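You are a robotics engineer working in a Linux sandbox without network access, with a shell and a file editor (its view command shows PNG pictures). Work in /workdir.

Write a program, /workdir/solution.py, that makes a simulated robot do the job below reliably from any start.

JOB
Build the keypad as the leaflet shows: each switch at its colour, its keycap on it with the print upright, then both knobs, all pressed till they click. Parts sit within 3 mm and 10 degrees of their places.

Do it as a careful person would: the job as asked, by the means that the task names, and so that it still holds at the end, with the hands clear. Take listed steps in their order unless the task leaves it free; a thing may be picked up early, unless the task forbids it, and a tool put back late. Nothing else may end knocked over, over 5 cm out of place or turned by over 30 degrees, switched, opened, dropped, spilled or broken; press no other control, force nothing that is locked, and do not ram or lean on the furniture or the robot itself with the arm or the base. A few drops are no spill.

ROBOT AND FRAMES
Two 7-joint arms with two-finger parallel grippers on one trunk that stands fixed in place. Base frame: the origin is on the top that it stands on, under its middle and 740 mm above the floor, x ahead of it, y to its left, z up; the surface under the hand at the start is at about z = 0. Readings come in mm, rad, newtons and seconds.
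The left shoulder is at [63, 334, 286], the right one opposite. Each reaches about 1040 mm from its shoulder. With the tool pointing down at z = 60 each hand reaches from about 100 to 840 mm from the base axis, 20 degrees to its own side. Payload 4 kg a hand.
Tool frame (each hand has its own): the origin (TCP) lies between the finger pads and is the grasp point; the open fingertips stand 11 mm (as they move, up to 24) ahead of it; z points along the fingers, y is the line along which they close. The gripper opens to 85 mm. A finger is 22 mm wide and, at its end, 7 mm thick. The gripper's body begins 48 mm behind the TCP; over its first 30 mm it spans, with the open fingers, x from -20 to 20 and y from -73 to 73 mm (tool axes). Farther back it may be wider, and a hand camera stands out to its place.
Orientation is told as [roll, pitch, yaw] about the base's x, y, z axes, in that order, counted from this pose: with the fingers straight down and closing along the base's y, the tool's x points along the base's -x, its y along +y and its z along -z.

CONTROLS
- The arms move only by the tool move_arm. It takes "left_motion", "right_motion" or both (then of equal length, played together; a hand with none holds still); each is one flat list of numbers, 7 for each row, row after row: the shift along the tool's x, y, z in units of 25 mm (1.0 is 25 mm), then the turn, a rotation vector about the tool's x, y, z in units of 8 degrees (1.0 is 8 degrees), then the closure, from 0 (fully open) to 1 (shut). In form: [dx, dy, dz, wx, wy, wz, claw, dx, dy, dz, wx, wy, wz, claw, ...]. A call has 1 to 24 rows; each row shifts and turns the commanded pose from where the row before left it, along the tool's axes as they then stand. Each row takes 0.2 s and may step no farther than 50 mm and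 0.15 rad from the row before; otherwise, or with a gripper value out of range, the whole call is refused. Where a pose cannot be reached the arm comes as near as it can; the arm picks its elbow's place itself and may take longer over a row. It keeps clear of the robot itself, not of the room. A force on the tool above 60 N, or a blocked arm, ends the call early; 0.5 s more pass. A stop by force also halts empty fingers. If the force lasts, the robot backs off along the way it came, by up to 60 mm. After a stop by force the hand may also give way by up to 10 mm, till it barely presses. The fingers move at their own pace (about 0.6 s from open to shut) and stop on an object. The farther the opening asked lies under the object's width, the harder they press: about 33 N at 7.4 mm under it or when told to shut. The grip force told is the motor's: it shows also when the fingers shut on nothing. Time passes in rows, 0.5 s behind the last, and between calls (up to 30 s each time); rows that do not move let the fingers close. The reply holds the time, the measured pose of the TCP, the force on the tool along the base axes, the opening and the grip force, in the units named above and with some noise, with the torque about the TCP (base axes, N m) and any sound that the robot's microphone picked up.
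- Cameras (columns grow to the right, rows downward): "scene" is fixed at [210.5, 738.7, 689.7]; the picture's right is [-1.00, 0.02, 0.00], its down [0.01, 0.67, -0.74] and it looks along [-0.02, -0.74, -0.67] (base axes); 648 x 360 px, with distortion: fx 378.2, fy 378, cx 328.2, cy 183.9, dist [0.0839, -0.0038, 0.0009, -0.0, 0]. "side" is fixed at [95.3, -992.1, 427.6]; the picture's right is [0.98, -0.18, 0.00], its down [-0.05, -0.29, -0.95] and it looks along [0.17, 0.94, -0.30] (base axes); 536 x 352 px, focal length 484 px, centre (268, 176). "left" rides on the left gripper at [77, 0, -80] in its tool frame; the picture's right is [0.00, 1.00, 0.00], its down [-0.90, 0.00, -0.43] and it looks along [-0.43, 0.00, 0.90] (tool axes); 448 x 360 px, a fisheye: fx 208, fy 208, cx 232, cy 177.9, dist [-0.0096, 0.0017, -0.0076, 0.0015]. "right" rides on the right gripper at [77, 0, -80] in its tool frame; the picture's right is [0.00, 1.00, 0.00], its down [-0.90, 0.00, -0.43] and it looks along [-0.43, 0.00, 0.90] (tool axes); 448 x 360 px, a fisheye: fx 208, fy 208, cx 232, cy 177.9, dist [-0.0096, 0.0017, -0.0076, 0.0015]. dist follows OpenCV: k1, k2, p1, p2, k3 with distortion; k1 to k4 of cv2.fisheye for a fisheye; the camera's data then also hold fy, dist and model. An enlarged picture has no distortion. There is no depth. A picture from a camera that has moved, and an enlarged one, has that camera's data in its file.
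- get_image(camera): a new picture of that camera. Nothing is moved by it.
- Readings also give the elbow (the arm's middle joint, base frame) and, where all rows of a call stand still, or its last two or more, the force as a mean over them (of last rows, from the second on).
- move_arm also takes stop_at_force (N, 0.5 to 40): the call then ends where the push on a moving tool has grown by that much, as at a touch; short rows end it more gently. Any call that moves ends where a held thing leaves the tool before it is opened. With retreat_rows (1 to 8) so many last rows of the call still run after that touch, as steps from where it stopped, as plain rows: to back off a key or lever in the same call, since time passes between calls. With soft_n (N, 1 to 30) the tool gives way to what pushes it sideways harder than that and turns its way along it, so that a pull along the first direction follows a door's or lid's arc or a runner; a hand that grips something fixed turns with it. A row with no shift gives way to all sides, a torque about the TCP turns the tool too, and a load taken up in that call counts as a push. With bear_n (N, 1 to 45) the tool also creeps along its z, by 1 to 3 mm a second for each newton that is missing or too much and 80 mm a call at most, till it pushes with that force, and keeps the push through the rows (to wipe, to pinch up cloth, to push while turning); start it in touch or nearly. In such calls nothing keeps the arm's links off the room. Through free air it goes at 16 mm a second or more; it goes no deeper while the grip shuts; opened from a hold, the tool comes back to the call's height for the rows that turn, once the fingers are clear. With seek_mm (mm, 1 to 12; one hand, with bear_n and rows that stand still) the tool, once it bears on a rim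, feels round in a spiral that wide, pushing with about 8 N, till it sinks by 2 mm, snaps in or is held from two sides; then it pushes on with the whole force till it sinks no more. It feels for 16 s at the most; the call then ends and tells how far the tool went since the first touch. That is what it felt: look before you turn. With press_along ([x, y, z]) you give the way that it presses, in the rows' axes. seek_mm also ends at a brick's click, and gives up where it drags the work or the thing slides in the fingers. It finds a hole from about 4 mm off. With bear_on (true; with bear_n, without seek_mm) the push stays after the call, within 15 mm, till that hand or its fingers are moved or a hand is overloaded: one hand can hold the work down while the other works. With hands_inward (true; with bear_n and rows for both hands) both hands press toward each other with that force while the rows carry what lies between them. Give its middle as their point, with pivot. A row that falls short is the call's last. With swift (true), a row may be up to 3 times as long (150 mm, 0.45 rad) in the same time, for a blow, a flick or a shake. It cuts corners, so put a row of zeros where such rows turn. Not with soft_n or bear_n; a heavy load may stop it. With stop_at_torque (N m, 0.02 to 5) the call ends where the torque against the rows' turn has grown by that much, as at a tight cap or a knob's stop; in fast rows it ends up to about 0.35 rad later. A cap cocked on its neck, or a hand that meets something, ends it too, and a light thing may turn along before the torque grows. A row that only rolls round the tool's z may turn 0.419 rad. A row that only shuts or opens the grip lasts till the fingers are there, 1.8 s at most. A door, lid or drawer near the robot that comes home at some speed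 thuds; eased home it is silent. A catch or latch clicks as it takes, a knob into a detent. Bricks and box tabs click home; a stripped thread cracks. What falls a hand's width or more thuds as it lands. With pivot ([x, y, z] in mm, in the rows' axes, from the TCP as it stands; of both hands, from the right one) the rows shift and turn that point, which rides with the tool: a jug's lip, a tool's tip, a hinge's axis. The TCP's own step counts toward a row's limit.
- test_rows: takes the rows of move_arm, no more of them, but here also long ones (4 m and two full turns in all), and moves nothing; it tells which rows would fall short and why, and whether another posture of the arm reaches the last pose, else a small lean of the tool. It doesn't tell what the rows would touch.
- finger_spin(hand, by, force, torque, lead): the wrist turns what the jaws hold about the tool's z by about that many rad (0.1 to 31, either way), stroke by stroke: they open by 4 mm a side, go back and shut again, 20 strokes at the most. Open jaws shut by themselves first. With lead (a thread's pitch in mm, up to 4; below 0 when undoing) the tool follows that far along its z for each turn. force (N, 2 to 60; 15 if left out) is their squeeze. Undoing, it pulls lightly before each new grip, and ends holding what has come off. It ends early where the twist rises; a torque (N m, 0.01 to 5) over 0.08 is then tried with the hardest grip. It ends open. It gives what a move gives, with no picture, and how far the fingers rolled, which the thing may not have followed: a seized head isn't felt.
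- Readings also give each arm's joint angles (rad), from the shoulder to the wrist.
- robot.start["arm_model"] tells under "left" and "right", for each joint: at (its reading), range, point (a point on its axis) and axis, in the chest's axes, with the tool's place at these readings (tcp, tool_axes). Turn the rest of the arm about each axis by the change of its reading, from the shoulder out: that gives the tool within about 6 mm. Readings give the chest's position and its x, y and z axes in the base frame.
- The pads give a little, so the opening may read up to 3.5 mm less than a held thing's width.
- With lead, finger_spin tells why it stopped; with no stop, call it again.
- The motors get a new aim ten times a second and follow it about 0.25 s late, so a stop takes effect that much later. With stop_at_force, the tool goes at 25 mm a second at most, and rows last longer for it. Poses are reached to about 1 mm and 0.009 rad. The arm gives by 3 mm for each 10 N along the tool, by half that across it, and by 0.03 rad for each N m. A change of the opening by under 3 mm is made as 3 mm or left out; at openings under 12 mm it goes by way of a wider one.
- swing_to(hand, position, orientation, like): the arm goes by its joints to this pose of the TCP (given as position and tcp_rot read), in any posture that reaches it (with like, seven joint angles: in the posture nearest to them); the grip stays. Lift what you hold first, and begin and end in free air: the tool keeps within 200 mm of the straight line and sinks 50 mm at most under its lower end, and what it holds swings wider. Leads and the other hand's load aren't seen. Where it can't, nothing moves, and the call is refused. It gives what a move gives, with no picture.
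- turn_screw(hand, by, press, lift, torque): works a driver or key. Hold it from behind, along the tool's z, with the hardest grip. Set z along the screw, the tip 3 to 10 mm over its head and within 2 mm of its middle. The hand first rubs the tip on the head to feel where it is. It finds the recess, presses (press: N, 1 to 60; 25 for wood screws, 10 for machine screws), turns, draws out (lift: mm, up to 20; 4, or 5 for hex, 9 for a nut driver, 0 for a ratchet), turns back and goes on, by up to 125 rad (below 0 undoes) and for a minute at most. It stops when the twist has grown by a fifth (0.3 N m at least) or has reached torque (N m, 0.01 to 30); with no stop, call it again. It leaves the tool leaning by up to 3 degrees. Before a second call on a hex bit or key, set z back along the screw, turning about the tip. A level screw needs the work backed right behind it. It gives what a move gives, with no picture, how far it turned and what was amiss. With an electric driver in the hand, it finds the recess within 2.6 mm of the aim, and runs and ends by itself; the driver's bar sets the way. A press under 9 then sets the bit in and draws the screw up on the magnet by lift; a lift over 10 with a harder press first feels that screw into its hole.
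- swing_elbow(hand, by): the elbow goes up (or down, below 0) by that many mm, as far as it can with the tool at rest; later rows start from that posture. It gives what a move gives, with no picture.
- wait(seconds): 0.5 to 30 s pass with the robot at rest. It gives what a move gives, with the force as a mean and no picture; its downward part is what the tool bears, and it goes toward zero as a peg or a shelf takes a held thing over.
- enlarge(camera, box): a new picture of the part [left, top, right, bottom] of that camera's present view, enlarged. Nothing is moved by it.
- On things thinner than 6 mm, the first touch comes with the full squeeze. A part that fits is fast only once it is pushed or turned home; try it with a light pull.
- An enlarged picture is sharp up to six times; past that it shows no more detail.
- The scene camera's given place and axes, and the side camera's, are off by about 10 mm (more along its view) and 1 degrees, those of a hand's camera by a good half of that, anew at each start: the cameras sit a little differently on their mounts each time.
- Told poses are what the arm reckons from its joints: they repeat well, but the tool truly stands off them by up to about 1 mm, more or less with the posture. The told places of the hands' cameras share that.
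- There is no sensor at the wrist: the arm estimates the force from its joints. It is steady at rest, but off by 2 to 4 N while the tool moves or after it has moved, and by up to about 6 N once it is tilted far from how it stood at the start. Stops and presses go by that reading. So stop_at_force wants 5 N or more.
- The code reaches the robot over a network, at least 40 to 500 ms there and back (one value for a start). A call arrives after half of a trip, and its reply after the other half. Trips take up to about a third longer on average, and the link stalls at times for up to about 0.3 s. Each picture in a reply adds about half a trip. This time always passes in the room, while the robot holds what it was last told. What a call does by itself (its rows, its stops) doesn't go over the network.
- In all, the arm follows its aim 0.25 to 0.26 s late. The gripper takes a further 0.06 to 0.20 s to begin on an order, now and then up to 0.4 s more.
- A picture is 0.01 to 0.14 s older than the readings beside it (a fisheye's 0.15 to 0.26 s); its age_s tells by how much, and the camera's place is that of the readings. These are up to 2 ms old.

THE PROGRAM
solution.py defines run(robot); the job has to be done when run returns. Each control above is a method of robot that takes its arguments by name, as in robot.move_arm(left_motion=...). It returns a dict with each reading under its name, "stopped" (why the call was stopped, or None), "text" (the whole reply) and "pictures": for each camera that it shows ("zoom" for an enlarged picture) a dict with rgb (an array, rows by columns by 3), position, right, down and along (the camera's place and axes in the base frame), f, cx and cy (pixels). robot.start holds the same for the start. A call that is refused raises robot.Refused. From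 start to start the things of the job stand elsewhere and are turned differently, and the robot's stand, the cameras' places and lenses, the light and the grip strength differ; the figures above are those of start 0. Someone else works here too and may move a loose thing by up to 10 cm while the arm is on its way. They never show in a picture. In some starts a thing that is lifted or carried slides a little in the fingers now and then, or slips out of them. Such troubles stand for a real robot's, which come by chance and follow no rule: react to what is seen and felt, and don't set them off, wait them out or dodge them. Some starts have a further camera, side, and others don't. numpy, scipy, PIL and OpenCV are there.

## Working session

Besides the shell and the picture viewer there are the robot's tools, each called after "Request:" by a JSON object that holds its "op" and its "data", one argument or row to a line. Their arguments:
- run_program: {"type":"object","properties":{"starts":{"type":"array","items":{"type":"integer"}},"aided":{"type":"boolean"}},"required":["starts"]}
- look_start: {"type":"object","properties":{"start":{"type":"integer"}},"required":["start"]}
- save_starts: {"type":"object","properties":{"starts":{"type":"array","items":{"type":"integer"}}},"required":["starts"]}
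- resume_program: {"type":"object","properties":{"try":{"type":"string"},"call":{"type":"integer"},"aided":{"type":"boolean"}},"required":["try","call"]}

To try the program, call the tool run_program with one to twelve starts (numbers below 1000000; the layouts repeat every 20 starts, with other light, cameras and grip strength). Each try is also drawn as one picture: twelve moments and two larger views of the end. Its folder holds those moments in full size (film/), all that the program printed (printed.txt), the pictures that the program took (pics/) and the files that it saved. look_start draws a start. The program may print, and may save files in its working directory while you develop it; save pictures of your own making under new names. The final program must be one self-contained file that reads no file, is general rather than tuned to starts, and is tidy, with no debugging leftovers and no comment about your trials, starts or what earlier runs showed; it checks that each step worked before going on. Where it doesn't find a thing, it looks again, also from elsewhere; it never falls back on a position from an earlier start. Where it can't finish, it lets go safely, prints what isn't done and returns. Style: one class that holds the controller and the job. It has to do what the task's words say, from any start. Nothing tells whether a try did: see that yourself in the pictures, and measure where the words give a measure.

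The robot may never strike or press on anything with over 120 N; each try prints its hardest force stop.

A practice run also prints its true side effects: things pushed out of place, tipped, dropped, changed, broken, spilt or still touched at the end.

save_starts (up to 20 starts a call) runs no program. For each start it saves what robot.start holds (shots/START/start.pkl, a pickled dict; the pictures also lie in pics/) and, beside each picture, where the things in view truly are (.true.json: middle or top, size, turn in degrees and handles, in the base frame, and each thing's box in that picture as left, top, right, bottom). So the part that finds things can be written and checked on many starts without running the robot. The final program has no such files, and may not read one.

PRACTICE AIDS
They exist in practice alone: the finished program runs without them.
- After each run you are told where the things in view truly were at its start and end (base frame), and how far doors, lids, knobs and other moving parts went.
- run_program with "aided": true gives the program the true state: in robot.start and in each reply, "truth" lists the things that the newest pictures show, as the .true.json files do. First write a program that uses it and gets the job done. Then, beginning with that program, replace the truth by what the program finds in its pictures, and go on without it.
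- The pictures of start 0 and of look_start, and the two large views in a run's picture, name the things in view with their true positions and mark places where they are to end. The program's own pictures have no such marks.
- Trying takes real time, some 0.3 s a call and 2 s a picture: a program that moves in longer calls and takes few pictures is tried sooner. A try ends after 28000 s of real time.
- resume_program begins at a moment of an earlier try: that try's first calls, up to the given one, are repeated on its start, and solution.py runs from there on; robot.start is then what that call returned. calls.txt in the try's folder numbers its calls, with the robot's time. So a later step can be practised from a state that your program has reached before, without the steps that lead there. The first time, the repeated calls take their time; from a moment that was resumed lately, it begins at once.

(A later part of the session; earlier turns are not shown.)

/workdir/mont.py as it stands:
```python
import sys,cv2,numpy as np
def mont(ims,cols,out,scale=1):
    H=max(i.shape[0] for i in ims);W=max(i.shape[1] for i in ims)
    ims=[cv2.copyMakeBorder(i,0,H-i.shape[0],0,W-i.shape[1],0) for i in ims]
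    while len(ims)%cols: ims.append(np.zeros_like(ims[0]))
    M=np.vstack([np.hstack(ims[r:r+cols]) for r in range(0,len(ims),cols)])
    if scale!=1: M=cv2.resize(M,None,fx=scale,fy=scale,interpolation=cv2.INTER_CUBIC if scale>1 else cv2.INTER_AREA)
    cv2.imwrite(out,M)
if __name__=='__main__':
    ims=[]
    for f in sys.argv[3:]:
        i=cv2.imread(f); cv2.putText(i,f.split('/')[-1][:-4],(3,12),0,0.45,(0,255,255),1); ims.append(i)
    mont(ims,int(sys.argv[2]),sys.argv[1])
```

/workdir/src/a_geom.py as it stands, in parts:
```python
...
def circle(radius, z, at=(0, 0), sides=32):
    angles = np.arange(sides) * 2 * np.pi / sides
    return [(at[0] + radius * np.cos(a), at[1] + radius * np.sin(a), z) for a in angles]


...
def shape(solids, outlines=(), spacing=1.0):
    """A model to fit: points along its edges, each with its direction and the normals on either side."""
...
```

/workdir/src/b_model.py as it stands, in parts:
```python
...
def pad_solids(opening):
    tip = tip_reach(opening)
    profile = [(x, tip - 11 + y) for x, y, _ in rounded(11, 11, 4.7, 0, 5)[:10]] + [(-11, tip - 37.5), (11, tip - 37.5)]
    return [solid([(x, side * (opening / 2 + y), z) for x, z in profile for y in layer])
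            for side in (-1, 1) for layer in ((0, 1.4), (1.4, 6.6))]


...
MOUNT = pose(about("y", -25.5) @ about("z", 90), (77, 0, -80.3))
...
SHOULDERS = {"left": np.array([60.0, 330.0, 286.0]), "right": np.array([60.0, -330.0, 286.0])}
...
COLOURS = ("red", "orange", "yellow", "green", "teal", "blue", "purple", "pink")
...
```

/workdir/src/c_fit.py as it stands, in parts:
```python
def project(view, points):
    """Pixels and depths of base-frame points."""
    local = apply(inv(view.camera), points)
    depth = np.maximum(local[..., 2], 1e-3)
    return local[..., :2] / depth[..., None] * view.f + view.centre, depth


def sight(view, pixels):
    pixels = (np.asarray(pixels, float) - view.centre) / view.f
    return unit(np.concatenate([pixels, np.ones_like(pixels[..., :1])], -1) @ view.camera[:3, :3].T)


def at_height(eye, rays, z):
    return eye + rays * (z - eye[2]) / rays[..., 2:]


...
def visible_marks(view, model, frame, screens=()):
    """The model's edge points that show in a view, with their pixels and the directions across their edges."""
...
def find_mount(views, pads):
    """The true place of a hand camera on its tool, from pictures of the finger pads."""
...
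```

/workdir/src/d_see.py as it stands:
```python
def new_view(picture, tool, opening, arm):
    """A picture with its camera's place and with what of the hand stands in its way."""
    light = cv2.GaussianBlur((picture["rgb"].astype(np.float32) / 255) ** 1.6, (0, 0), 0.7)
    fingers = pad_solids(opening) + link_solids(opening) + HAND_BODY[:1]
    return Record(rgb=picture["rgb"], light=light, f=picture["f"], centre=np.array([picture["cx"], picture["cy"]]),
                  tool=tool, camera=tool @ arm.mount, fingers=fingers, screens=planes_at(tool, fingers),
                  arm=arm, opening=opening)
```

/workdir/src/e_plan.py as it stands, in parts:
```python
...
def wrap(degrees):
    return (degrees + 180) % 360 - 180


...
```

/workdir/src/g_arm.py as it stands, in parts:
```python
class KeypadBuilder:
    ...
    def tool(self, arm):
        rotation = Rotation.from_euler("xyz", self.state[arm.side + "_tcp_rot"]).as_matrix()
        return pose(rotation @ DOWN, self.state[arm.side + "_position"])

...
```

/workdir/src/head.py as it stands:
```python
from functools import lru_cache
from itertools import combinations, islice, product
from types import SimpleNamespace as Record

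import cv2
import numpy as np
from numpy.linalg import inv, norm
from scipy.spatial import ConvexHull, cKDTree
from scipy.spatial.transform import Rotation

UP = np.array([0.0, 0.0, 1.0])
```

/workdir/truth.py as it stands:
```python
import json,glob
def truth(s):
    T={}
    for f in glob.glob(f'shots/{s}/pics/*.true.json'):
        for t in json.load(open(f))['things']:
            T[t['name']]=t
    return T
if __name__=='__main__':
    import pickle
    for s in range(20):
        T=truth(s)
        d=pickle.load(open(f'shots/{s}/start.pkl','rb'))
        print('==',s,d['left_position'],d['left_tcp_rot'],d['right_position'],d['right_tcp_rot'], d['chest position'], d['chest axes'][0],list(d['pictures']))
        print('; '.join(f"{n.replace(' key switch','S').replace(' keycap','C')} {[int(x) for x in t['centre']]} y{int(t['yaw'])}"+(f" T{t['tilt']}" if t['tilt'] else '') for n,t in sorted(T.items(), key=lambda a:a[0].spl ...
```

Request:
{"op": "run_program", "data": {
  "starts": [0,1,2,3,5,6,9,12,13,17]
}}

```text
start 0: the program ran to its end; ended at 45 s after 79 calls; force stops 0; side effects: none; picture: runs/009_start0/film.png
truly, at the start (base frame, mm): keypad case middle [179.0, 17.0, 18.0], turned 132.0 degrees; red key switch middle [409.0, 281.0, 12.0], turned -5.0 degrees; red keycap middle [369.0, -166.0, 5.0], turned -146.0 degrees; orange key switch middle [200.0, 183.0, 9.0], turned -46.0 degrees; orange keycap middle [162.0, -178.0, 5.0], turned -53.0 degrees; yellow key switch middle [297.0, 121.0, 9.0], turned -67.0 degrees; yellow keycap middle [287.0, -114.0, 11.0], turned -84.0 degrees; green key switch middle [96.0, 246.0, 9.0], turned 20.0 degrees; green keycap middle [270.0, -250.0, 11.0], turned -154.0 degrees;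 teal key switch middle [295.0, 171.0, 9.0], turned -23.0 degrees; teal keycap middle [212.0, -118.0, 8.0], turned 46.0 degrees; blue key switch middle [408.0, 82.0, 9.0], turned 167.0 degrees; blue keycap middle [175.0, -294.0, 5.0], turned 145.0 degrees; purple key switch middle [175.0, 232.0, 9.0], turned -37.0 degrees; purple keycap middle [243.0, -202.0, 11.0], turned -2.0 degrees; pink key switch middle [383.0, 378.0, 9.0], turned 23.0 degrees
truly, at the end (base frame, mm): keypad case middle [179.0, 17.0, 18.0], turned 132.0 degrees; red key switch middle [409.0, 281.0, 12.0], turned -5.0 degrees; red keycap middle [369.0, -166.0, 5.0], turned -146.0 degrees; orange key switch middle [200.0, 183.0, 9.0], turned -46.0 degrees; orange keycap middle [162.0, -178.0, 5.0], turned -53.0 degrees; yellow key switch middle [297.0, 121.0, 9.0], turned -67.0 degrees; yellow keycap middle [287.0, -114.0, 11.0], turned -84.0 degrees; green key switch middle [96.0, 246.0, 9.0], turned 20.0 degrees; green keycap middle [270.0, -250.0, 11.0], turned -154.0 degrees; teal key switch middle [295.0, 171.0, 9.0], turned -23.0 degrees; teal keycap middle [212.0, -118.0, 8.0], turned 46.0 degrees; blue key switch middle [408.0, 82.0, 9.0], turned 167.0 degrees; blue keycap middle [175.0, -294.0, 5.0], turned 145.0 degrees; purple key switch middle [175.0, 232.0, 9.0], turned -37.0 degrees; purple keycap middle [243.0, -202.0, 11.0], turned -2.0 degrees; pink key switch middle [383.0, 378.0, 9.0], turned 23.0 degrees
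right -149.98153757793568 True every row is in reach
left -131.31234223998246 True every row is in reach
left 210 -15 True every row is in reach [45.8, 343.0, 705.9] 23.92542294684187
left 80 -15 True every row is in reach [108.0, 300.9, 703.1] 42.84840086790314
left 80 30 True every row is in reach [106.1, 301.0, 703.1] 42.768966491207266
left 210 30 True every row is in reach [46.0, 343.0, 706.0] 23.82951523159538
right 210 -15 True every row is in reach [46.1, -343.1, 705.9] -24.042913364560647
right 80 -15 True every row is in reach [109.0, -300.0, 702.9] -42.80517257276503
right 80 30 True every row is in reach [106.1, -300.1, 702.9] -42.7492649742677
right 210 30 True every row is in reach [45.2, -343.1, 706.0] -23.925657233285367

start 1: the program ran to its end; ended at 49 s after 80 calls; force stops 0; side effects: none; picture: runs/009_start1/film.png
truly, at the start (base frame, mm): keypad case middle [133.0, 134.0, 18.0], turned -57.0 degrees; red key switch middle [425.0, 358.0, 9.0], turned -93.0 degrees; red keycap middle [360.0, -46.0, 10.0], turned 58.0 degrees; orange key switch middle [261.0, 275.0, 9.0], turned 110.0 degrees; orange keycap middle [293.0, 42.0, 11.0], turned -4.0 degrees; yellow key switch middle [261.0, 226.0, 9.0], turned -159.0 degrees; yellow keycap middle [328.0, 183.0, 5.0], turned 81.0 degrees; green key switch middle [190.0, 520.0, 9.0], turned -25.0 degrees; green keycap middle [283.0, -70.0, 10.0], turned -60.0 degrees; teal key switch middle [296.0, 302.0, 8.0], turned 34.0 degrees; teal keycap middle [293.0, 86.0, 11.0], turned -95.0 degrees; blue key switch middle [236.0, 402.0, 9.0], turned -6.0 degrees; blue keycap middle [443.0, -88.0, 5.0], turned 138.0 degrees; purple key switch middle [245.0, 477.0, 9.0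], turned 142.0 degrees; purple keycap middle [194.0, -36.0, 5.0], turned -62.0 degrees; pink key switch middle [457.0, 555.0, 9.0], turned -165.0 degrees
truly, at the end (base frame, mm): keypad case middle [133.0, 134.0, 18.0], turned -57.0 degrees; red key switch middle [425.0, 358.0, 9.0], turned -93.0 degrees; red keycap middle [360.0, -46.0, 10.0], turned 58.0 degrees; orange key switch middle [261.0, 275.0, 9.0], turned 110.0 degrees; orange keycap middle [293.0, 42.0, 11.0], turned -4.0 degrees; yellow key switch middle [261.0, 226.0, 9.0], turned -159.0 degrees; yellow keycap middle [328.0, 183.0, 5.0], turned 81.0 degrees; green key switch middle [190.0, 520.0, 9.0], turned -25.0 degrees; green keycap middle [283.0, -70.0, 10.0], turned -60.0 degrees; teal key switch middle [296.0, 302.0, 8.0], turned 34.0 degrees; teal keycap middle [293.0, 86.0, 11.0], turned -95.0 degrees; blue key switch middle [236.0, 402.0, 9.0], turned -6.0 degrees; blue keycap middle [443.0, -88.0, 5.0], turned 138.0 degrees; purple key switch middle [245.0, 477.0, 9.0], turned 142.0 degrees; purple keycap middle [194.0, -36.0, 5.0], turned -62.0 degrees; pink key switch middle [457.0, 555.0, 9.0], turned -165.0 degrees
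left -167.31334656764807 True every row is in reach
right 154.03201406765982 True every row is in reach
left 210 -15 True every row is in reach [30.9, 306.0, 705.0] 23.907052620124237
left 80 -15 True every row is in reach [185.1, 357.1, 687.1] 42.7870483555423
left 80 30 True every row is in reach [166.0, 347.1, 693.1] 42.82116009638473
left 210 30 True every row is in reach [35.0, 320.9, 706.1] 23.937089348684836
right 210 -15 True every row is in reach [42.2, -336.0, 706.0] -23.941951300963513
right 80 -15 True every row is in reach [125.9, -317.1, 701.1] -42.81919703124209
right 80 30 True every row is in reach [120.1, -314.0, 701.9] -42.68483526885325
right 210 30 True every row is in reach [42.9, -336.9, 705.9] -24.005619130870052

start 2: the program ran to its end; ended at 33 s after 80 calls; force stops 0; side effects: none; picture: runs/009_start2/film.png
truly, at the start (base frame, mm): keypad case middle [216.0, 222.0, 18.0], turned -71.0 degrees; red key switch middle [237.0, 430.0, 18.0], turned -103.0 degrees; red keycap middle [249.0, 7.0, 11.0], turned 60.0 degrees; orange key switch middle [136.0, 409.0, 9.0], turned 86.0 degrees; orange keycap middle [47.0, 117.0, 5.0], turned -92.0 degrees; yellow key switch middle [237.0, 354.0, 18.0], turned -90.0 degrees; yellow keycap middle [318.0, 223.0, 5.0], turned 73.0 degrees; green key switch middle [64.0, 410.0, 9.0], turned 162.0 degrees; green keycap middle [164.0, -113.0, 5.0], turned 165.0 degrees; teal key switch middle [113.0, 251.0, 9.0], turned 95.0 degrees; teal keycap middle [32.0, 161.0, 5.0], turned 30.0 degrees; blue key switch middle [292.0, 389.0, 8.0], turned -154.0 degrees; blue keycap middle [286.0, -61.0, 5.0], turned 111.0 degrees; purple key switch middle [150.0, 540.0, 9.0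], turned 103.0 degrees; purple keycap middle [112.0, 4.0, 5.0], turned -113.0 degrees; pink key switch middle [300.0, 441.0, 9.0], turned 153.0 degrees
truly, at the end (base frame, mm): keypad case middle [216.0, 222.0, 18.0], turned -71.0 degrees; red key switch middle [237.0, 430.0, 18.0], turned -103.0 degrees; red keycap middle [249.0, 7.0, 11.0], turned 60.0 degrees; orange key switch middle [136.0, 409.0, 9.0], turned 86.0 degrees; orange keycap middle [47.0, 117.0, 5.0], turned -92.0 degrees; yellow key switch middle [237.0, 354.0, 18.0], turned -90.0 degrees; yellow keycap middle [318.0, 223.0, 5.0], turned 73.0 degrees; green key switch middle [64.0, 410.0, 9.0], turned 162.0 degrees; green keycap middle [164.0, -113.0, 5.0], turned 165.0 degrees; teal key switch middle [113.0, 251.0, 9.0], turned 95.0 degrees; teal keycap middle [32.0, 161.0, 5.0], turned 30.0 degrees; blue key switch middle [292.0, 389.0, 8.0], turned -154.0 degrees; blue keycap middle [286.0, -61.0, 5.0], turned 111.0 degrees; purple key switch middle [150.0, 540.0, 9.0], turned 103.0 degrees; purple keycap middle [112.0, 4.0, 5.0], turned -113.0 degrees; pink key switch middle [300.0, 441.0, 9.0], turned 153.0 degrees
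left 160.48792618728442 True every row is in reach
right 133.75703542796896 True every row is in reach
left 210 -15 True every row is in reach [46.9, 347.0, 705.9] 23.91704930765449
left 80 -15 True every row is in reach [101.9, 295.0, 702.9] 42.80077365199395
left 80 30 True every row is in reach [99.1, 291.0, 703.1] 42.74671213666944
left 210 30 True every row is in reach [48.2, 347.0, 706.1] 23.90454750903228
right 210 -15 True every row is in reach [47.1, -347.2, 706.0] -24.07049266325413
right 80 -15 True every row is in reach [98.0, -290.0, 703.0] -42.846429741602215
right 80 30 True every row is in reach [97.0, -291.0, 702.9] -42.80775484517367
right 210 30 True every row is in reach [46.7, -349.1, 706.1] -23.90484494925504

start 3: the program ran to its end; ended at 34 s after 80 calls; force stops 0; side effects: none; picture: runs/009_start3/film.png
truly, at the start (base frame, mm): keypad case middle [236.0, 84.0, 18.0], turned 143.0 degrees; red key switch middle [351.0, 334.0, 14.0], turned -44.0 degrees; red keycap middle [479.0, -85.0, 5.0], turned -86.0 degrees; orange key switch middle [170.0, 194.0, 9.0], turned 84.0 degrees; orange keycap middle [113.0, -71.0, 5.0], turned -177.0 degrees; yellow key switch middle [435.0, 211.0, 8.0], turned 158.0 degrees; yellow keycap middle [341.0, -36.0, 9.0], turned -103.0 degrees; green key switch middle [231.0, 337.0, 9.0], turned -29.0 degrees; green keycap middle [220.0, -238.0, 5.0], turned -140.0 degrees; teal key switch middle [256.0, 251.0, 9.0], turned -123.0 degrees; teal keycap middle [293.0, -64.0, 11.0], turned -95.0 degrees; blue key switch middle [352.0, 260.0, 13.0], turned 85.0 degrees; blue keycap middle [365.0, -258.0, 5.0], turned -130.0 degrees; purple key switch middle [157.0, 293.0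, 9.0], turned 77.0 degrees; purple keycap middle [293.0, -152.0, 11.0], turned -2.0 degrees; pink key switch middle [393.0, 387.0, 9.0], turned -107.0 degrees
truly, at the end (base frame, mm): keypad case middle [236.0, 84.0, 18.0], turned 143.0 degrees; red key switch middle [351.0, 334.0, 14.0], turned -44.0 degrees; red keycap middle [479.0, -85.0, 5.0], turned -86.0 degrees; orange key switch middle [170.0, 194.0, 9.0], turned 84.0 degrees; orange keycap middle [113.0, -71.0, 5.0], turned -177.0 degrees; yellow key switch middle [435.0, 211.0, 8.0], turned 158.0 degrees; yellow keycap middle [341.0, -36.0, 9.0], turned -103.0 degrees; green key switch middle [231.0, 337.0, 9.0], turned -29.0 degrees; green keycap middle [220.0, -238.0, 5.0], turned -140.0 degrees; teal key switch middle [256.0, 251.0, 9.0], turned -123.0 degrees; teal keycap middle [293.0, -64.0, 11.0], turned -95.0 degrees; blue key switch middle [352.0, 260.0, 13.0], turned 85.0 degrees; blue keycap middle [365.0, -258.0, 5.0], turned -130.0 degrees; purple key switch middle [157.0, 293.0, 9.0], turned 77.0 degrees; purple keycap middle [293.0, -152.0, 11.0], turned -2.0 degrees; pink key switch middle [393.0, 387.0, 9.0], turned -107.0 degrees
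right -166.35306707564772 True every row is in reach
left -150.45624122039993 True every row is in reach
left 210 -15 True every row is in reach [46.0, 342.1, 706.1] 23.968843087791264
left 80 -15 True every row is in reach [110.8, 302.9, 703.0] 42.832764990911
left 80 30 True every row is in reach [110.0, 300.9, 703.0] 42.87906462549775
left 210 30 True every row is in reach [44.9, 342.0, 705.7] 23.915160447500494
right 210 -15 True every row is in reach [51.0, -352.9, 705.9] -23.8806161512256
right 80 -15 True every row is in reach [90.1, -280.0, 703.0] -42.89441863489318
right 80 30 True every row is in reach [89.1, -282.1, 702.8] -42.747429667290525
right 210 30 True every row is in reach [51.1, -355.0, 706.0] -23.942617118196857

start 5: the program ran to its end; ended at 40 s after 80 calls; force stops 0; side effects: none; picture: runs/009_start5/film.png
truly, at the start (base frame, mm): keypad case middle [482.0, -4.0, 18.0], turned 6.0 degrees; red key switch middle [266.0, 53.0, 18.0], turned 8.0 degrees; red keycap middle [753.0, 42.0, 11.0], turned -2.0 degrees; orange key switch middle [271.0, -102.0, 9.0], turned 128.0 degrees; orange keycap middle [550.0, -163.0, 5.0], turned 63.0 degrees; yellow key switch middle [353.0, 65.0, 18.0], turned 8.0 degrees; yellow keycap middle [595.0, -46.0, 5.0], turned -127.0 degrees; green key switch middle [100.0, 25.0, 9.0], turned -158.0 degrees; green keycap middle [789.0, -34.0, 8.0], turned -123.0 degrees; teal key switch middle [407.0, -117.0, 9.0], turned -103.0 degrees; teal keycap middle [482.0, -150.0, 5.0], turned -93.0 degrees; blue key switch middle [317.0, 41.0, 12.0], turned -161.0 degrees; blue keycap middle [797.0, 38.0, 11.0], turned -1.0 degrees; purple key switch middle [381.0, -165.0, 9.0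], turned 40.0 degrees; purple keycap middle [612.0, -182.0, 5.0], turned -112.0 degrees; pink key switch middle [206.0, 62.0, 13.0], turned 156.0 degrees
truly, at the end (base frame, mm): keypad case middle [482.0, -4.0, 18.0], turned 6.0 degrees; red key switch middle [266.0, 53.0, 18.0], turned 8.0 degrees; red keycap middle [753.0, 42.0, 11.0], turned -2.0 degrees; orange key switch middle [271.0, -102.0, 9.0], turned 128.0 degrees; orange keycap middle [550.0, -163.0, 5.0], turned 63.0 degrees; yellow key switch middle [353.0, 65.0, 18.0], turned 8.0 degrees; yellow keycap middle [595.0, -46.0, 5.0], turned -127.0 degrees; green key switch middle [100.0, 25.0, 9.0], turned -158.0 degrees; green keycap middle [789.0, -34.0, 8.0], turned -123.0 degrees; teal key switch middle [407.0, -117.0, 9.0], turned -103.0 degrees; teal keycap middle [482.0, -150.0, 5.0], turned -93.0 degrees; blue key switch middle [317.0, 41.0, 12.0], turned -161.0 degrees; blue keycap middle [797.0, 38.0, 11.0], turned -1.0 degrees; purple key switch middle [381.0, -165.0, 9.0], turned 40.0 degrees; purple keycap middle [612.0, -182.0, 5.0], turned -112.0 degrees; pink key switch middle [206.0, 62.0, 13.0], turned 156.0 degrees
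right 171.78626159553687 True every row is in reach
left -154.49493452551127 True every row is in reach
left 210 -15 True every row is in reach [42.1, 336.1, 706.0] 23.940589064061744
left 80 -15 True every row is in reach [125.9, 318.9, 701.2] 42.841477779798964
left 80 30 True every row is in reach [123.2, 313.9, 702.0] 42.76110875648151
left 210 30 True every row is in reach [45.0, 337.0, 706.2] 23.881643858874476
right 210 -15 True every row is in reach [43.0, -334.1, 706.0] -24.030120688056446
right 80 -15 True every row is in reach [141.1, -329.1, 698.9] -42.759325609661104
right 80 30 True every row is in reach [132.2, -323.0, 700.0] -42.82884328072337
right 210 30 True every row is in reach [42.1, -333.9, 706.0] -23.949304555045632

start 6: the program ran to its end; ended at 53 s after 80 calls; force stops 0; side effects: none; picture: runs/009_start6/film.png
truly, at the start (base frame, mm): keypad case middle [303.0, 122.0, 18.0], turned 174.0 degrees; red key switch middle [393.0, 229.0, 9.0], turned -95.0 degrees; red keycap middle [337.0, -102.0, 11.0], turned -87.0 degrees; orange key switch middle [174.0, 328.0, 9.0], turned 23.0 degrees; orange keycap middle [216.0, 34.0, 5.0], turned 33.0 degrees; yellow key switch middle [386.0, 274.0, 9.0], turned -175.0 degrees; yellow keycap middle [425.0, -3.0, 5.0], turned -54.0 degrees; green key switch middle [131.0, 335.0, 9.0], turned 94.0 degrees; green keycap middle [158.0, -154.0, 5.0], turned -24.0 degrees; teal key switch middle [169.0, 166.0, 9.0], turned 110.0 degrees; teal keycap middle [169.0, 44.0, 5.0], turned 7.0 degrees; blue key switch middle [316.0, 298.0, 13.0], turned 111.0 degrees; blue keycap middle [277.0, -228.0, 5.0], turned -180.0 degrees; purple key switch middle [195.0, 277.0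, 9.0], turned -46.0 degrees; purple keycap middle [269.0, -109.0, 10.0], turned 103.0 degrees; pink key switch middle [373.0, 441.0, 9.0], turned 27.0 degrees
truly, at the end (base frame, mm): keypad case middle [303.0, 122.0, 18.0], turned 174.0 degrees; red key switch middle [393.0, 229.0, 9.0], turned -95.0 degrees; red keycap middle [337.0, -102.0, 11.0], turned -87.0 degrees; orange key switch middle [174.0, 328.0, 9.0], turned 23.0 degrees; orange keycap middle [216.0, 34.0, 5.0], turned 33.0 degrees; yellow key switch middle [386.0, 274.0, 9.0], turned -175.0 degrees; yellow keycap middle [425.0, -3.0, 5.0], turned -54.0 degrees; green key switch middle [131.0, 335.0, 9.0], turned 94.0 degrees; green keycap middle [158.0, -154.0, 5.0], turned -24.0 degrees; teal key switch middle [169.0, 166.0, 9.0], turned 110.0 degrees; teal keycap middle [169.0, 44.0, 5.0], turned 7.0 degrees; blue key switch middle [316.0, 298.0, 13.0], turned 111.0 degrees; blue keycap middle [277.0, -228.0, 5.0], turned -180.0 degrees; purple key switch middle [195.0, 277.0, 9.0], turned -46.0 degrees; purple keycap middle [269.0, -109.0, 10.0], turned 103.0 degrees; pink key switch middle [373.0, 441.0, 9.0], turned 27.0 degrees
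right 171.78510399434026 True every row is in reach
left -160.25819703271844 True every row is in reach
left 210 -15 True every row is in reach [44.0, 336.9, 706.2] 23.910597853949458
left 80 -15 True every row is in reach [123.9, 316.1, 701.0] 42.85146345137728
left 80 30 True every row is in reach [119.9, 313.0, 702.1] 42.7187263976546
left 210 30 True every row is in reach [44.0, 338.0, 706.0] 23.999772198767253
right 210 -15 True every row is in reach [39.9, -327.1, 706.1] -23.99216704311975
right 80 -15 True every row is in reach [168.9, -349.0, 691.8] -42.70321973284295
right 80 30 True every row is in reach [151.9, -338.8, 696.0] -42.853141268567995
right 210 30 True every row is in reach [37.9, -327.9, 706.0] -23.924453188567597

start 9: the program ran to its end; ended at 37 s after 80 calls; force stops 0; side effects: none; picture: runs/009_start9/film.png
truly, at the start (base frame, mm): keypad case middle [164.0, 165.0, 18.0], turned 88.0 degrees; red key switch middle [442.0, 305.0, 9.0], turned -9.0 degrees; red keycap middle [344.0, -16.0, 11.0], turned -94.0 degrees; orange key switch middle [293.0, 298.0, 18.0], turned -90.0 degrees; orange keycap middle [306.0, 33.0, 11.0], turned -11.0 degrees; yellow key switch middle [260.0, 152.0, 9.0], turned 37.0 degrees; yellow keycap middle [355.0, 71.0, 11.0], turned -91.0 degrees; green key switch middle [398.0, 303.0, 9.0], turned 138.0 degrees; green keycap middle [279.0, -78.0, 9.0], turned -8.0 degrees; teal key switch middle [314.0, 182.0, 9.0], turned 165.0 degrees; teal keycap middle [162.0, 21.0, 5.0], turned -38.0 degrees; blue key switch middle [337.0, 298.0, 18.0], turned -90.0 degrees; blue keycap middle [279.0, -231.0, 5.0], turned -28.0 degrees; purple key switch middle [128.0, 273.0, 9.0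], turned 7.0 degrees; purple keycap middle [207.0, -66.0, 5.0], turned -125.0 degrees; pink key switch middle [423.0, 431.0, 9.0], turned 95.0 degrees
truly, at the end (base frame, mm): keypad case middle [164.0, 165.0, 18.0], turned 88.0 degrees; red key switch middle [442.0, 305.0, 9.0], turned -9.0 degrees; red keycap middle [344.0, -16.0, 11.0], turned -94.0 degrees; orange key switch middle [293.0, 298.0, 18.0], turned -90.0 degrees; orange keycap middle [306.0, 33.0, 11.0], turned -11.0 degrees; yellow key switch middle [260.0, 152.0, 9.0], turned 37.0 degrees; yellow keycap middle [355.0, 71.0, 11.0], turned -91.0 degrees; green key switch middle [398.0, 303.0, 9.0], turned 138.0 degrees; green keycap middle [279.0, -78.0, 9.0], turned -8.0 degrees; teal key switch middle [314.0, 182.0, 9.0], turned 165.0 degrees; teal keycap middle [162.0, 21.0, 5.0], turned -38.0 degrees; blue key switch middle [337.0, 298.0, 18.0], turned -90.0 degrees; blue keycap middle [279.0, -231.0, 5.0], turned -28.0 degrees; purple key switch middle [128.0, 273.0, 9.0], turned 7.0 degrees; purple keycap middle [207.0, -66.0, 5.0], turned -125.0 degrees; pink key switch middle [423.0, 431.0, 9.0], turned 95.0 degrees
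left -168.7424728402903 True every row is in reach
right 151.24652194765304 True every row is in reach
left 210 -15 True every row is in reach [40.9, 329.8, 706.1] 24.018782530828393
left 80 -15 True every row is in reach [157.0, 342.1, 694.9] 42.7171799977478
left 80 30 True every row is in reach [146.0, 332.9, 698.0] 42.817192504397255
left 210 30 True every row is in reach [39.8, 330.1, 705.9] 23.955914584122638
right 210 -15 True every row is in reach [44.9, -338.2, 706.0] -23.90507333631372
right 80 -15 True every row is in reach [121.0, -312.1, 702.1] -42.87513760750593
right 80 30 True every row is in reach [116.0, -311.1, 702.2] -42.787249101035634
right 210 30 True every row is in reach [41.9, -339.1, 706.0] -23.927830089065502

start 12: the program ran to its end; ended at 34 s after 80 calls; force stops 0; side effects: none; picture: runs/009_start12/film.png
truly, at the start (base frame, mm): keypad case middle [150.0, 112.0, 18.0], turned 174.0 degrees; red key switch middle [287.0, 342.0, 18.0], turned -90.0 degrees; red keycap middle [314.0, -126.0, 11.0], turned -72.0 degrees; orange key switch middle [189.0, 309.0, 9.0], turned -5.0 degrees; orange keycap middle [277.0, 44.0, 5.0], turned 108.0 degrees; yellow key switch middle [311.0, 174.0, 9.0], turned -40.0 degrees; yellow keycap middle [307.0, -32.0, 11.0], turned -147.0 degrees; green key switch middle [187.0, 394.0, 8.0], turned -62.0 degrees; green keycap middle [90.0, -53.0, 5.0], turned -153.0 degrees; teal key switch middle [193.0, 205.0, 9.0], turned -27.0 degrees; teal keycap middle [94.0, -13.0, 5.0], turned 131.0 degrees; blue key switch middle [320.0, 267.0, 8.0], turned 79.0 degrees; blue keycap middle [329.0, -196.0, 9.0], turned 13.0 degrees; purple key switch middle [266.0, 324.0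, 12.0], turned 163.0 degrees; purple keycap middle [150.0, -49.0, 5.0], turned -123.0 degrees; pink key switch middle [397.0, 339.0, 9.0], turned -147.0 degrees
truly, at the end (base frame, mm): keypad case middle [150.0, 112.0, 18.0], turned 174.0 degrees; red key switch middle [287.0, 342.0, 18.0], turned -90.0 degrees; red keycap middle [314.0, -126.0, 11.0], turned -72.0 degrees; orange key switch middle [189.0, 309.0, 9.0], turned -5.0 degrees; orange keycap middle [277.0, 44.0, 5.0], turned 108.0 degrees; yellow key switch middle [311.0, 174.0, 9.0], turned -40.0 degrees; yellow keycap middle [307.0, -32.0, 11.0], turned -147.0 degrees; green key switch middle [187.0, 394.0, 8.0], turned -62.0 degrees; green keycap middle [90.0, -53.0, 5.0], turned -153.0 degrees; teal key switch middle [193.0, 205.0, 9.0], turned -27.0 degrees; teal keycap middle [94.0, -13.0, 5.0], turned 131.0 degrees; blue key switch middle [320.0, 267.0, 8.0], turned 79.0 degrees; blue keycap middle [329.0, -196.0, 9.0], turned 13.0 degrees; purple key switch middle [266.0, 324.0, 12.0], turned 163.0 degrees; purple keycap middle [150.0, -49.0, 5.0], turned -123.0 degrees; pink key switch middle [397.0, 339.0, 9.0], turned -147.0 degrees
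right 166.69367618450394 True every row is in reach
left -156.75383402881178 True every row is in reach
left 210 -15 True every row is in reach [44.0, 337.9, 706.1] 23.961842033193452
left 80 -15 True every row is in reach [119.1, 312.0, 702.0] 42.84281755669724
left 80 30 True every row is in reach [115.0, 309.0, 703.0] 42.81161657210849
left 210 30 True every row is in reach [44.2, 339.0, 706.0] 23.934635945449592
right 210 -15 True every row is in reach [40.0, -332.2, 706.0] -23.869310020500002
right 80 -15 True every row is in reach [144.8, -331.9, 698.0] -42.84459952436077
right 80 30 True every row is in reach [135.0, -324.9, 700.0] -42.84855763968124
right 210 30 True every row is in reach [42.0, -333.1, 705.8] -23.80408271714967

start 13: the program ran to its end; ended at 45 s after 80 calls; force stops 0; side effects: none; picture: runs/009_start13/film.png
truly, at the start (base frame, mm): keypad case middle [172.0, 60.0, 18.0], turned 168.0 degrees; red key switch middle [338.0, 226.0, 18.0], turned -91.0 degrees; red keycap middle [439.0, -165.0, 5.0], turned -51.0 degrees; orange key switch middle [293.0, 169.0, 18.0], turned -124.0 degrees; orange keycap middle [227.0, -123.0, 5.0], turned -86.0 degrees; yellow key switch middle [350.0, 117.0, 13.0], turned -104.0 degrees; yellow keycap middle [403.0, -91.0, 5.0], turned 49.0 degrees; green key switch middle [122.0, 277.0, 9.0], turned -152.0 degrees; green keycap middle [128.0, -118.0, 5.0], turned 99.0 degrees; teal key switch middle [179.0, 152.0, 9.0], turned 171.0 degrees; teal keycap middle [190.0, -67.0, 5.0], turned -154.0 degrees; blue key switch middle [417.0, 138.0, 9.0], turned 107.0 degrees; blue keycap middle [419.0, -215.0, 5.0], turned 75.0 degrees; purple key switch middle [294.0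, 226.0, 18.0], turned -91.0 degrees; purple keycap middle [293.0, -152.0, 11.0], turned -2.0 degrees; pink key switch middle [282.0, 363.0, 9.0], turned -175.0 degrees
truly, at the end (base frame, mm): keypad case middle [172.0, 60.0, 18.0], turned 168.0 degrees; red key switch middle [338.0, 226.0, 18.0], turned -91.0 degrees; red keycap middle [439.0, -165.0, 5.0], turned -51.0 degrees; orange key switch middle [293.0, 169.0, 18.0], turned -124.0 degrees; orange keycap middle [227.0, -123.0, 5.0], turned -86.0 degrees; yellow key switch middle [350.0, 117.0, 13.0], turned -104.0 degrees; yellow keycap middle [403.0, -91.0, 5.0], turned 49.0 degrees; green key switch middle [122.0, 277.0, 9.0], turned -152.0 degrees; green keycap middle [128.0, -118.0, 5.0], turned 99.0 degrees; teal key switch middle [179.0, 152.0, 9.0], turned 171.0 degrees; teal keycap middle [190.0, -67.0, 5.0], turned -154.0 degrees; blue key switch middle [417.0, 138.0, 9.0], turned 107.0 degrees; blue keycap middle [419.0, -215.0, 5.0], turned 75.0 degrees; purple key switch middle [294.0, 226.0, 18.0], turned -91.0 degrees; purple keycap middle [293.0, -152.0, 11.0], turned -2.0 degrees; pink key switch middle [282.0, 363.0, 9.0], turned -175.0 degrees
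right 170.03454695620428 True every row is in reach
left -148.62284734910827 True every row is in reach
left 210 -15 True every row is in reach [44.0, 340.0, 705.9] 23.996226036129006
left 80 -15 True every row is in reach [116.0, 308.0, 702.0] 42.764604496973476
left 80 30 True every row is in reach [112.9, 307.0, 703.1] 42.83068753362229
left 210 30 True every row is in reach [43.8, 340.0, 705.9] 23.962074217234818
right 210 -15 True every row is in reach [58.9, -368.2, 704.8] -23.950489408200543
right 80 -15 True every row is in reach [79.0, -268.0, 701.9] -42.880805010919815
right 80 30 True every row is in reach [75.0, -264.1, 701.0] -42.850519983599675
right 210 30 True every row is in reach [61.8, -374.1, 704.0] -23.872895628204482

start 17: the program ran to its end; ended at 63 s after 80 calls; force stops 0; side effects: none; picture: runs/009_start17/film.png
truly, at the start (base frame, mm): keypad case middle [270.0, 108.0, 18.0], turned -76.0 degrees; red key switch middle [372.0, 319.0, 18.0], turned -94.0 degrees; red keycap middle [384.0, -127.0, 8.0], turned -88.0 degrees; orange key switch middle [123.0, 288.0, 9.0], turned -37.0 degrees; orange keycap middle [134.0, -4.0, 5.0], turned -130.0 degrees; yellow key switch middle [367.0, 232.0, 18.0], turned -94.0 degrees; yellow keycap middle [355.0, -41.0, 11.0], turned -82.0 degrees; green key switch middle [274.0, 379.0, 9.0], turned -8.0 degrees; green keycap middle [255.0, -144.0, 5.0], turned 29.0 degrees; teal key switch middle [162.0, 231.0, 9.0], turned -104.0 degrees; teal keycap middle [161.0, 59.0, 5.0], turned 54.0 degrees; blue key switch middle [370.0, 275.0, 18.0], turned -94.0 degrees; blue keycap middle [360.0, -173.0, 11.0], turned -84.0 degrees; purple key switch middle [290.0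, 367.0, 8.0], turned -114.0 degrees; purple keycap middle [314.0, -130.0, 11.0], turned 0.0 degrees; pink key switch middle [437.0, 413.0, 9.0], turned -3.0 degrees
truly, at the end (base frame, mm): keypad case middle [270.0, 108.0, 18.0], turned -76.0 degrees; red key switch middle [372.0, 319.0, 18.0], turned -94.0 degrees; red keycap middle [384.0, -127.0, 8.0], turned -88.0 degrees; orange key switch middle [123.0, 288.0, 9.0], turned -37.0 degrees; orange keycap middle [134.0, -4.0, 5.0], turned -130.0 degrees; yellow key switch middle [367.0, 232.0, 18.0], turned -94.0 degrees; yellow keycap middle [355.0, -41.0, 11.0], turned -82.0 degrees; green key switch middle [274.0, 379.0, 9.0], turned -8.0 degrees; green keycap middle [255.0, -144.0, 5.0], turned 29.0 degrees; teal key switch middle [162.0, 231.0, 9.0], turned -104.0 degrees; teal keycap middle [161.0, 59.0, 5.0], turned 54.0 degrees; blue key switch middle [370.0, 275.0, 18.0], turned -94.0 degrees; blue keycap middle [360.0, -173.0, 11.0], turned -84.0 degrees; purple key switch middle [290.0, 367.0, 8.0], turned -114.0 degrees; purple keycap middle [314.0, -130.0, 11.0], turned 0.0 degrees; pink key switch middle [437.0, 413.0, 9.0], turned -3.0 degrees
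right 172.3183341642714 True every row is in reach
left -153.70470671088066 True every row is in reach
left 210 -15 True every row is in reach [42.9, 337.1, 706.0] 24.01299059248502
left 80 -15 True every row is in reach [124.0, 316.2, 701.1] 42.80761900269077
left 80 30 True every row is in reach [119.1, 313.0, 702.0] 42.79083567720295
left 210 30 True every row is in reach [41.9, 337.9, 705.9] 23.88020833286169
right 210 -15 True every row is in reach [42.2, -332.2, 705.7] -23.989351855166717
right 80 -15 True every row is in reach [148.0, -334.0, 697.0] -42.76081411323328
right 80 30 True every row is in reach [138.0, -329.2, 699.1] -42.84014460294129
right 210 30 True every row is in reach [39.8, -332.0, 706.0] -23.942953606756557
```

```bash
cd /workdir && cat > off.py <<'E'
# offline helpers on top of the real code
import pickle,glob,sys,os,time
for _f in ['/workdir/src/head.py']+sorted(f for f in glob.glob('/workdir/src/[a-f]_*.py')): exec(compile(open(_f).read(),_f,'exec'))
from mont import mont
from truth import truth
np.set_printoptions(suppress=True,linewidth=200,precision=2)
def p6(T): return np.r_[T[:3,3],np.degrees(Rotation.from_matrix(T[:3,:3]).as_rotvec())].round(2)
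def draw(v,model,T,im=None,col=(0,255,0),screens=(),r=10):
    im=v.rgb[:,:,::-1].copy() if im is None else im
    for u in visible_marks(v,model,T,screens)[1]: cv2.circle(im,tuple((u*16).astype(int)),r,col,-1,cv2.LINE_AA,4)
    return im
def survey(s,verbose=False):
    d=pickle.load(open(f'/workdir/runs/009_start{s}/survey.pkl','rb')); arms={h:Record(side=h,mount=MOUNT,white=np.ones(3)) for h in SHOULDERS}
    for h,a in arms.items():
        vs=[new_view(p,p['tool'],p['opening'],a) for p in d if p['tag']=='cal' and p['side']==h]
        a.mount,sh=find_mount(vs,shape(pad_solids(vs[0].opening)))
        if verbose: print(s,h,p6(inv(MOUNT)@a.mount),round(sh,2),[p6(inv(a.mount)@find_mount(vs[i:i+2],shape(pad_solids(85)))[0]) for i in (0,2)])
    return [new_view(p,p['tool'],p['opening'],arms[p['side']]) for p in d if p['tag']=='tile']
SS=(0,1,2,3,5,6,9,12,13,17)
E
cat > t1.py <<'E'
from off import *
rows={c:[] for c in COLOURS}
for s in SS:
    V=survey(s,True); T=truth(s)
    for h in SHOULDERS:
        vs=[v for v in V if v.arm.side==h]; W=[]
        for v in vs:
            u=np.stack(np.meshgrid(np.arange(4,448,8),np.arange(4,448,8)),-1).reshape(-1,2); r=sight(v,u); P=at_height(v.camera[:3,3],r,0); ok=(r[:,2]<0)&(P[:,0]>100)&(P[:,0]<400)&(abs(P[:,1])<250)
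            if ok.sum()>500: W.append(np.median(v.rgb[u[ok,1],u[ok,0]],0))
        W=np.array(W); w=np.median(W,0); print('   table',w,'range',W.mean(1).min().round(),W.mean(1).max().round(),'r/b',(W[:,0]/W[:,2]).min().round(2),(W[:,0]/W[:,2]).max().round(2))
        for n,t in T.items():
            if n.split()[0] not in COLOURS or t['tilt']>60: continue
            for v in vs:
                u,dep=project(v,np.array(t['centre'])+[0,0,3.]); r=int(7*v.f/dep)+1
                if dep>50 and (u>r).all() and (u<447-r).all():
                    u=u.round().astype(int); px=v.rgb[u[1]-r:u[1]+r,u[0]-r:u[0]+r].reshape(-1,3)/w; sat=1-px.min(1)/px.max(1).clip(1e-3); m=px[sat>np.median(sat)]
                    if len(m) and np.median(sat)>.3:
                        m=np.median(m,0); hs=cv2.cvtColor(np.float32([[m/2]]),cv2.COLOR_RGB2HSV)[0,0]; rows[n.split()[0]].append([wrap(hs[0]-140)+140,hs[1],hs[2]*2])
for c,r in rows.items(): print(c,len(r),np.percentile(r,[1,50,99],axis=0).T.tolist().__repr__()[:0],np.percentile(r,[1,50,99],axis=0).T.round(2).tolist())
E
python t1.py
```

```text
0 left [ 1.51  6.02  2.82 -0.12 -0.16  0.63] 0.86 [array([-0.04,  0.04,  0.1 ,  0.  ,  0.01, -0.01]), array([-0.01,  0.05,  0.08,  0.01,  0.01, -0.  ])]
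0 right [-0.87  2.73 -1.21  0.08  0.12  0.14] 0.82 [array([ 0.04,  0.08,  0.09,  0.02, -0.01,  0.01]), array([-0.05,  0.02,  0.1 , -0.02,  0.01, -0.01])]
   table [121.5 123.  119. ] range 110.0 130.0 r/b 1.02 1.06
   table [123. 118. 110.] range 105.0 129.0 r/b 1.12 1.15
1 left [ 3.87  3.9   0.13  0.24 -0.12  0.14] 0.83 [array([-0.02,  0.08,  0.09,  0.02,  0.01, -0.  ]), array([ 0.01, -0.01,  0.1 , -0.02, -0.  ,  0.  ])]
1 right [-1.7   3.78 -9.31  0.2   0.84  0.37] 0.81 [array([ 0.05,  0.06,  0.1 ,  0.01, -0.02,  0.01]), array([ 0.  ,  0.01,  0.1 , -0.01, -0.01, -0.  ])]
   table [122. 124. 129.] range 108.0 133.0 r/b 0.92 0.95
   table [114. 122. 132.] range 111.0 128.0 r/b 0.85 0.87
2 left [ 3.55 -6.46  7.36  0.29  0.69 -0.16] 0.81 [array([ 0.04,  0.19,  0.12,  0.07, -0.02,  0.02]), array([-0.05,  0.08,  0.18, -0.02,  0.01, -0.02])]
2 right [ 0.42 -1.99  6.22  0.68 -0.2  -0.41] 0.81 [array([-0.05,  0.12,  0.16,  0.01,  0.02, -0.01]), array([ 0.  ,  0.06,  0.18, -0.02, -0.  , -0.01])]
   table [132. 140. 141.] range 129.0 148.0 r/b 0.92 0.94
   table [128. 136. 138.] range 125.0 140.0 r/b 0.92 0.94
3 left [-4.44  0.46  0.26  0.34  0.03  0.01] 0.79 [array([-0.03,  0.15,  0.3 ,  0.01,  0.02, -0.01]), array([ 0.06,  0.19,  0.23,  0.05, -0.02,  0.01])]
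3 right [ 0.87 -5.75 12.53  0.27  0.19 -0.81] 0.49 [array([ 0.09,  0.21,  0.2 ,  0.02, -0.03,  0.04]), array([ 0.03,  0.12,  0.23, -0.02, -0.02,  0.02])]
   table [102. 113. 120.] range 95.0 113.0 r/b 0.84 0.85
   table [107.5  116.   121.75] range 100.0 124.0 r/b 0.88 0.89
5 left [-0.92 -2.97  1.33  0.32 -0.69  0.25] 0.83 [array([ 0.09,  0.11,  0.16,  0.02, -0.04,  0.01]), array([-0.1 ,  0.12,  0.18,  0.02,  0.05, -0.01])]
5 right [-1.12 -2.22  2.23 -0.12 -0.17  0.28] 0.85 [array([ 0.09,  0.11,  0.16,  0.02, -0.03,  0.01]), array([-0.09,  0.16,  0.16,  0.04,  0.04, -0.01])]
   table [139. 148. 150.] range 134.0 154.0 r/b 0.92 0.93
   table [136. 138. 133.] range 125.0 140.0 r/b 1.01 1.02
6 left [-2.01  0.12  3.78 -0.47 -0.34 -0.44] 0.81 [array([-0.05,  0.08,  0.09,  0.02,  0.02, -0.01]), array([ 0.05,  0.07,  0.07,  0.03, -0.02,  0.01])]
6 right [ 4.11  5.56 -2.32  0.2   0.12 -0.25] 0.81 [array([ 0.02,  0.09,  0.09,  0.03, -0.01,  0.01]), array([-0.02, -0.03,  0.11, -0.04,  0.  , -0.01])]
   table [102.  108.  114.5] range 99.0 124.0 r/b 0.88 0.9
   table [114. 122. 127.] range 118.0 137.0 r/b 0.89 0.91
9 left [  1.89   0.03 -13.56   0.1    0.79  -0.45] 0.81 [array([ 0.  ,  0.14,  0.33,  0.  , -0.02, -0.01]), array([-0.04,  0.13,  0.31,  0.01,  0.01, -0.01])]
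9 right [-5.68  7.07 -1.54  0.21 -0.73  0.14] 0.68 [array([-1.38,  0.07,  1.23,  0.11,  0.26, -0.94]), array([-0.12,  0.06,  0.29, -0.04,  0.07,  0.01])]
   table [123. 127. 127.] range 121.0 162.0 r/b 0.95 0.97
   table [128. 125. 124.] range 112.0 131.0 r/b 1.02 1.03
12 left [-2.31 -0.35  3.25  0.03  0.13 -0.37] 0.78 [array([-0.04,  0.14,  0.26,  0.01,  0.02, -0.01]), array([ 0.09,  0.17,  0.25,  0.03, -0.02,  0.03])]
12 right [ 2.17 -2.8   9.87  0.16 -0.49  0.16] 0.79 [array([-0.11,  0.17,  0.24,  0.02,  0.05, -0.02]), array([ 0.04,  0.18,  0.21,  0.04, -0.02,  0.01])]
   table [106. 111. 111.] range 104.0 115.0 r/b 0.95 0.96
   table [101.5 104.  106. ] range 90.0 112.0 r/b 0.95 0.97
13 left [ 1.93 -3.6   3.67 -0.12  0.05 -0.69] 0.78 [array([-0.04,  0.1 ,  0.18, -0.  ,  0.01, -0.01]), array([ 0.04,  0.12,  0.16,  0.02, -0.02,  0.01])]
13 right [0.02 7.1  8.12 0.55 0.3  0.27] 0.82 [array([ 0.01,  0.11,  0.16,  0.02, -0.01,  0.  ]), array([-0.03,  0.05,  0.16, -0.01,  0.01, -0.01])]
   table [103. 107. 109.] range 96.0 115.0 r/b 0.94 0.98
   table [ 99.5 107.  112.5] range 98.0 128.0 r/b 0.87 0.89
17 left [ 2.61  7.18 -6.37 -0.06 -0.59  0.27] 0.8 [array([-0.02,  0.19,  0.28,  0.05,  0.01, -0.  ]), array([-0.07,  0.08,  0.3 , -0.01,  0.02, -0.02])]
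17 right [ -2.93  -7.83 -12.43   0.45  -0.     0.38] 0.79 [array([-0.05,  0.2 ,  0.3 ,  0.02,  0.01, -0.03]), array([ 0.02,  0.19,  0.31,  0.02, -0.  ,  0.  ])]
   table [127. 131. 137.] range 125.0 145.0 r/b 0.91 0.93
   table [117. 123. 131.] range 112.0 132.0 r/b 0.89 0.91
red 101  [[1.12, 2.32, 4.02], [0.57, 0.68, 0.78], [0.82, 1.24, 1.54]]
orange 103  [[20.39, 22.31, 24.29], [0.7, 0.79, 0.9], [0.88, 1.28, 1.74]]
yellow 92  [[46.26, 47.56, 49.01], [0.68, 0.74, 0.86], [1.03, 1.43, 1.85]]
green 97  [[124.6, 129.59, 132.82], [0.42, 0.55, 0.65], [0.54, 0.86, 1.07]]
teal 121  [[177.0, 179.05, 180.81], [0.44, 0.64, 0.8], [0.59, 0.98, 1.2]]
blue 86  [[220.85, 223.16, 224.97], [0.52, 0.61, 0.74], [0.75, 1.11, 1.34]]
purple 100  [[267.43, 269.75, 273.39], [0.44, 0.55, 0.64], [0.57, 0.95, 1.26]]
pink 54  [[-22.52, -21.13, -19.6], [0.4, 0.44, 0.49], [0.94, 1.34, 1.59]]
```

```bash
cd /workdir && cat > t1.py <<'E'
from off import *
ims=[]
for s in (3,9):
    d=pickle.load(open(f'/workdir/runs/009_start{s}/survey.pkl','rb')); a=Record(mount=MOUNT)
    vs=[new_view(p,p['tool'],p['opening'],a) for p in d if p['tag']=='cal' and p['side']=='right']; pads=shape(pad_solids(85.1))
    a.mount,sh=find_mount(vs,pads); print(p6(inv(MOUNT)@a.mount),sh)
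    for v in vs: v.camera=v.tool@a.mount; v.screens=(); ims.append(draw(v,pads,v.tool))
mont(ims,4,'v/m.png')
E
python t1.py
```

```text
[ 0.87 -5.67 12.69  0.26  0.19 -0.81] 0.48942825767052245
[-7.12  7.04 -0.41  0.3  -0.46 -0.8 ] 0.8289435334191544
```

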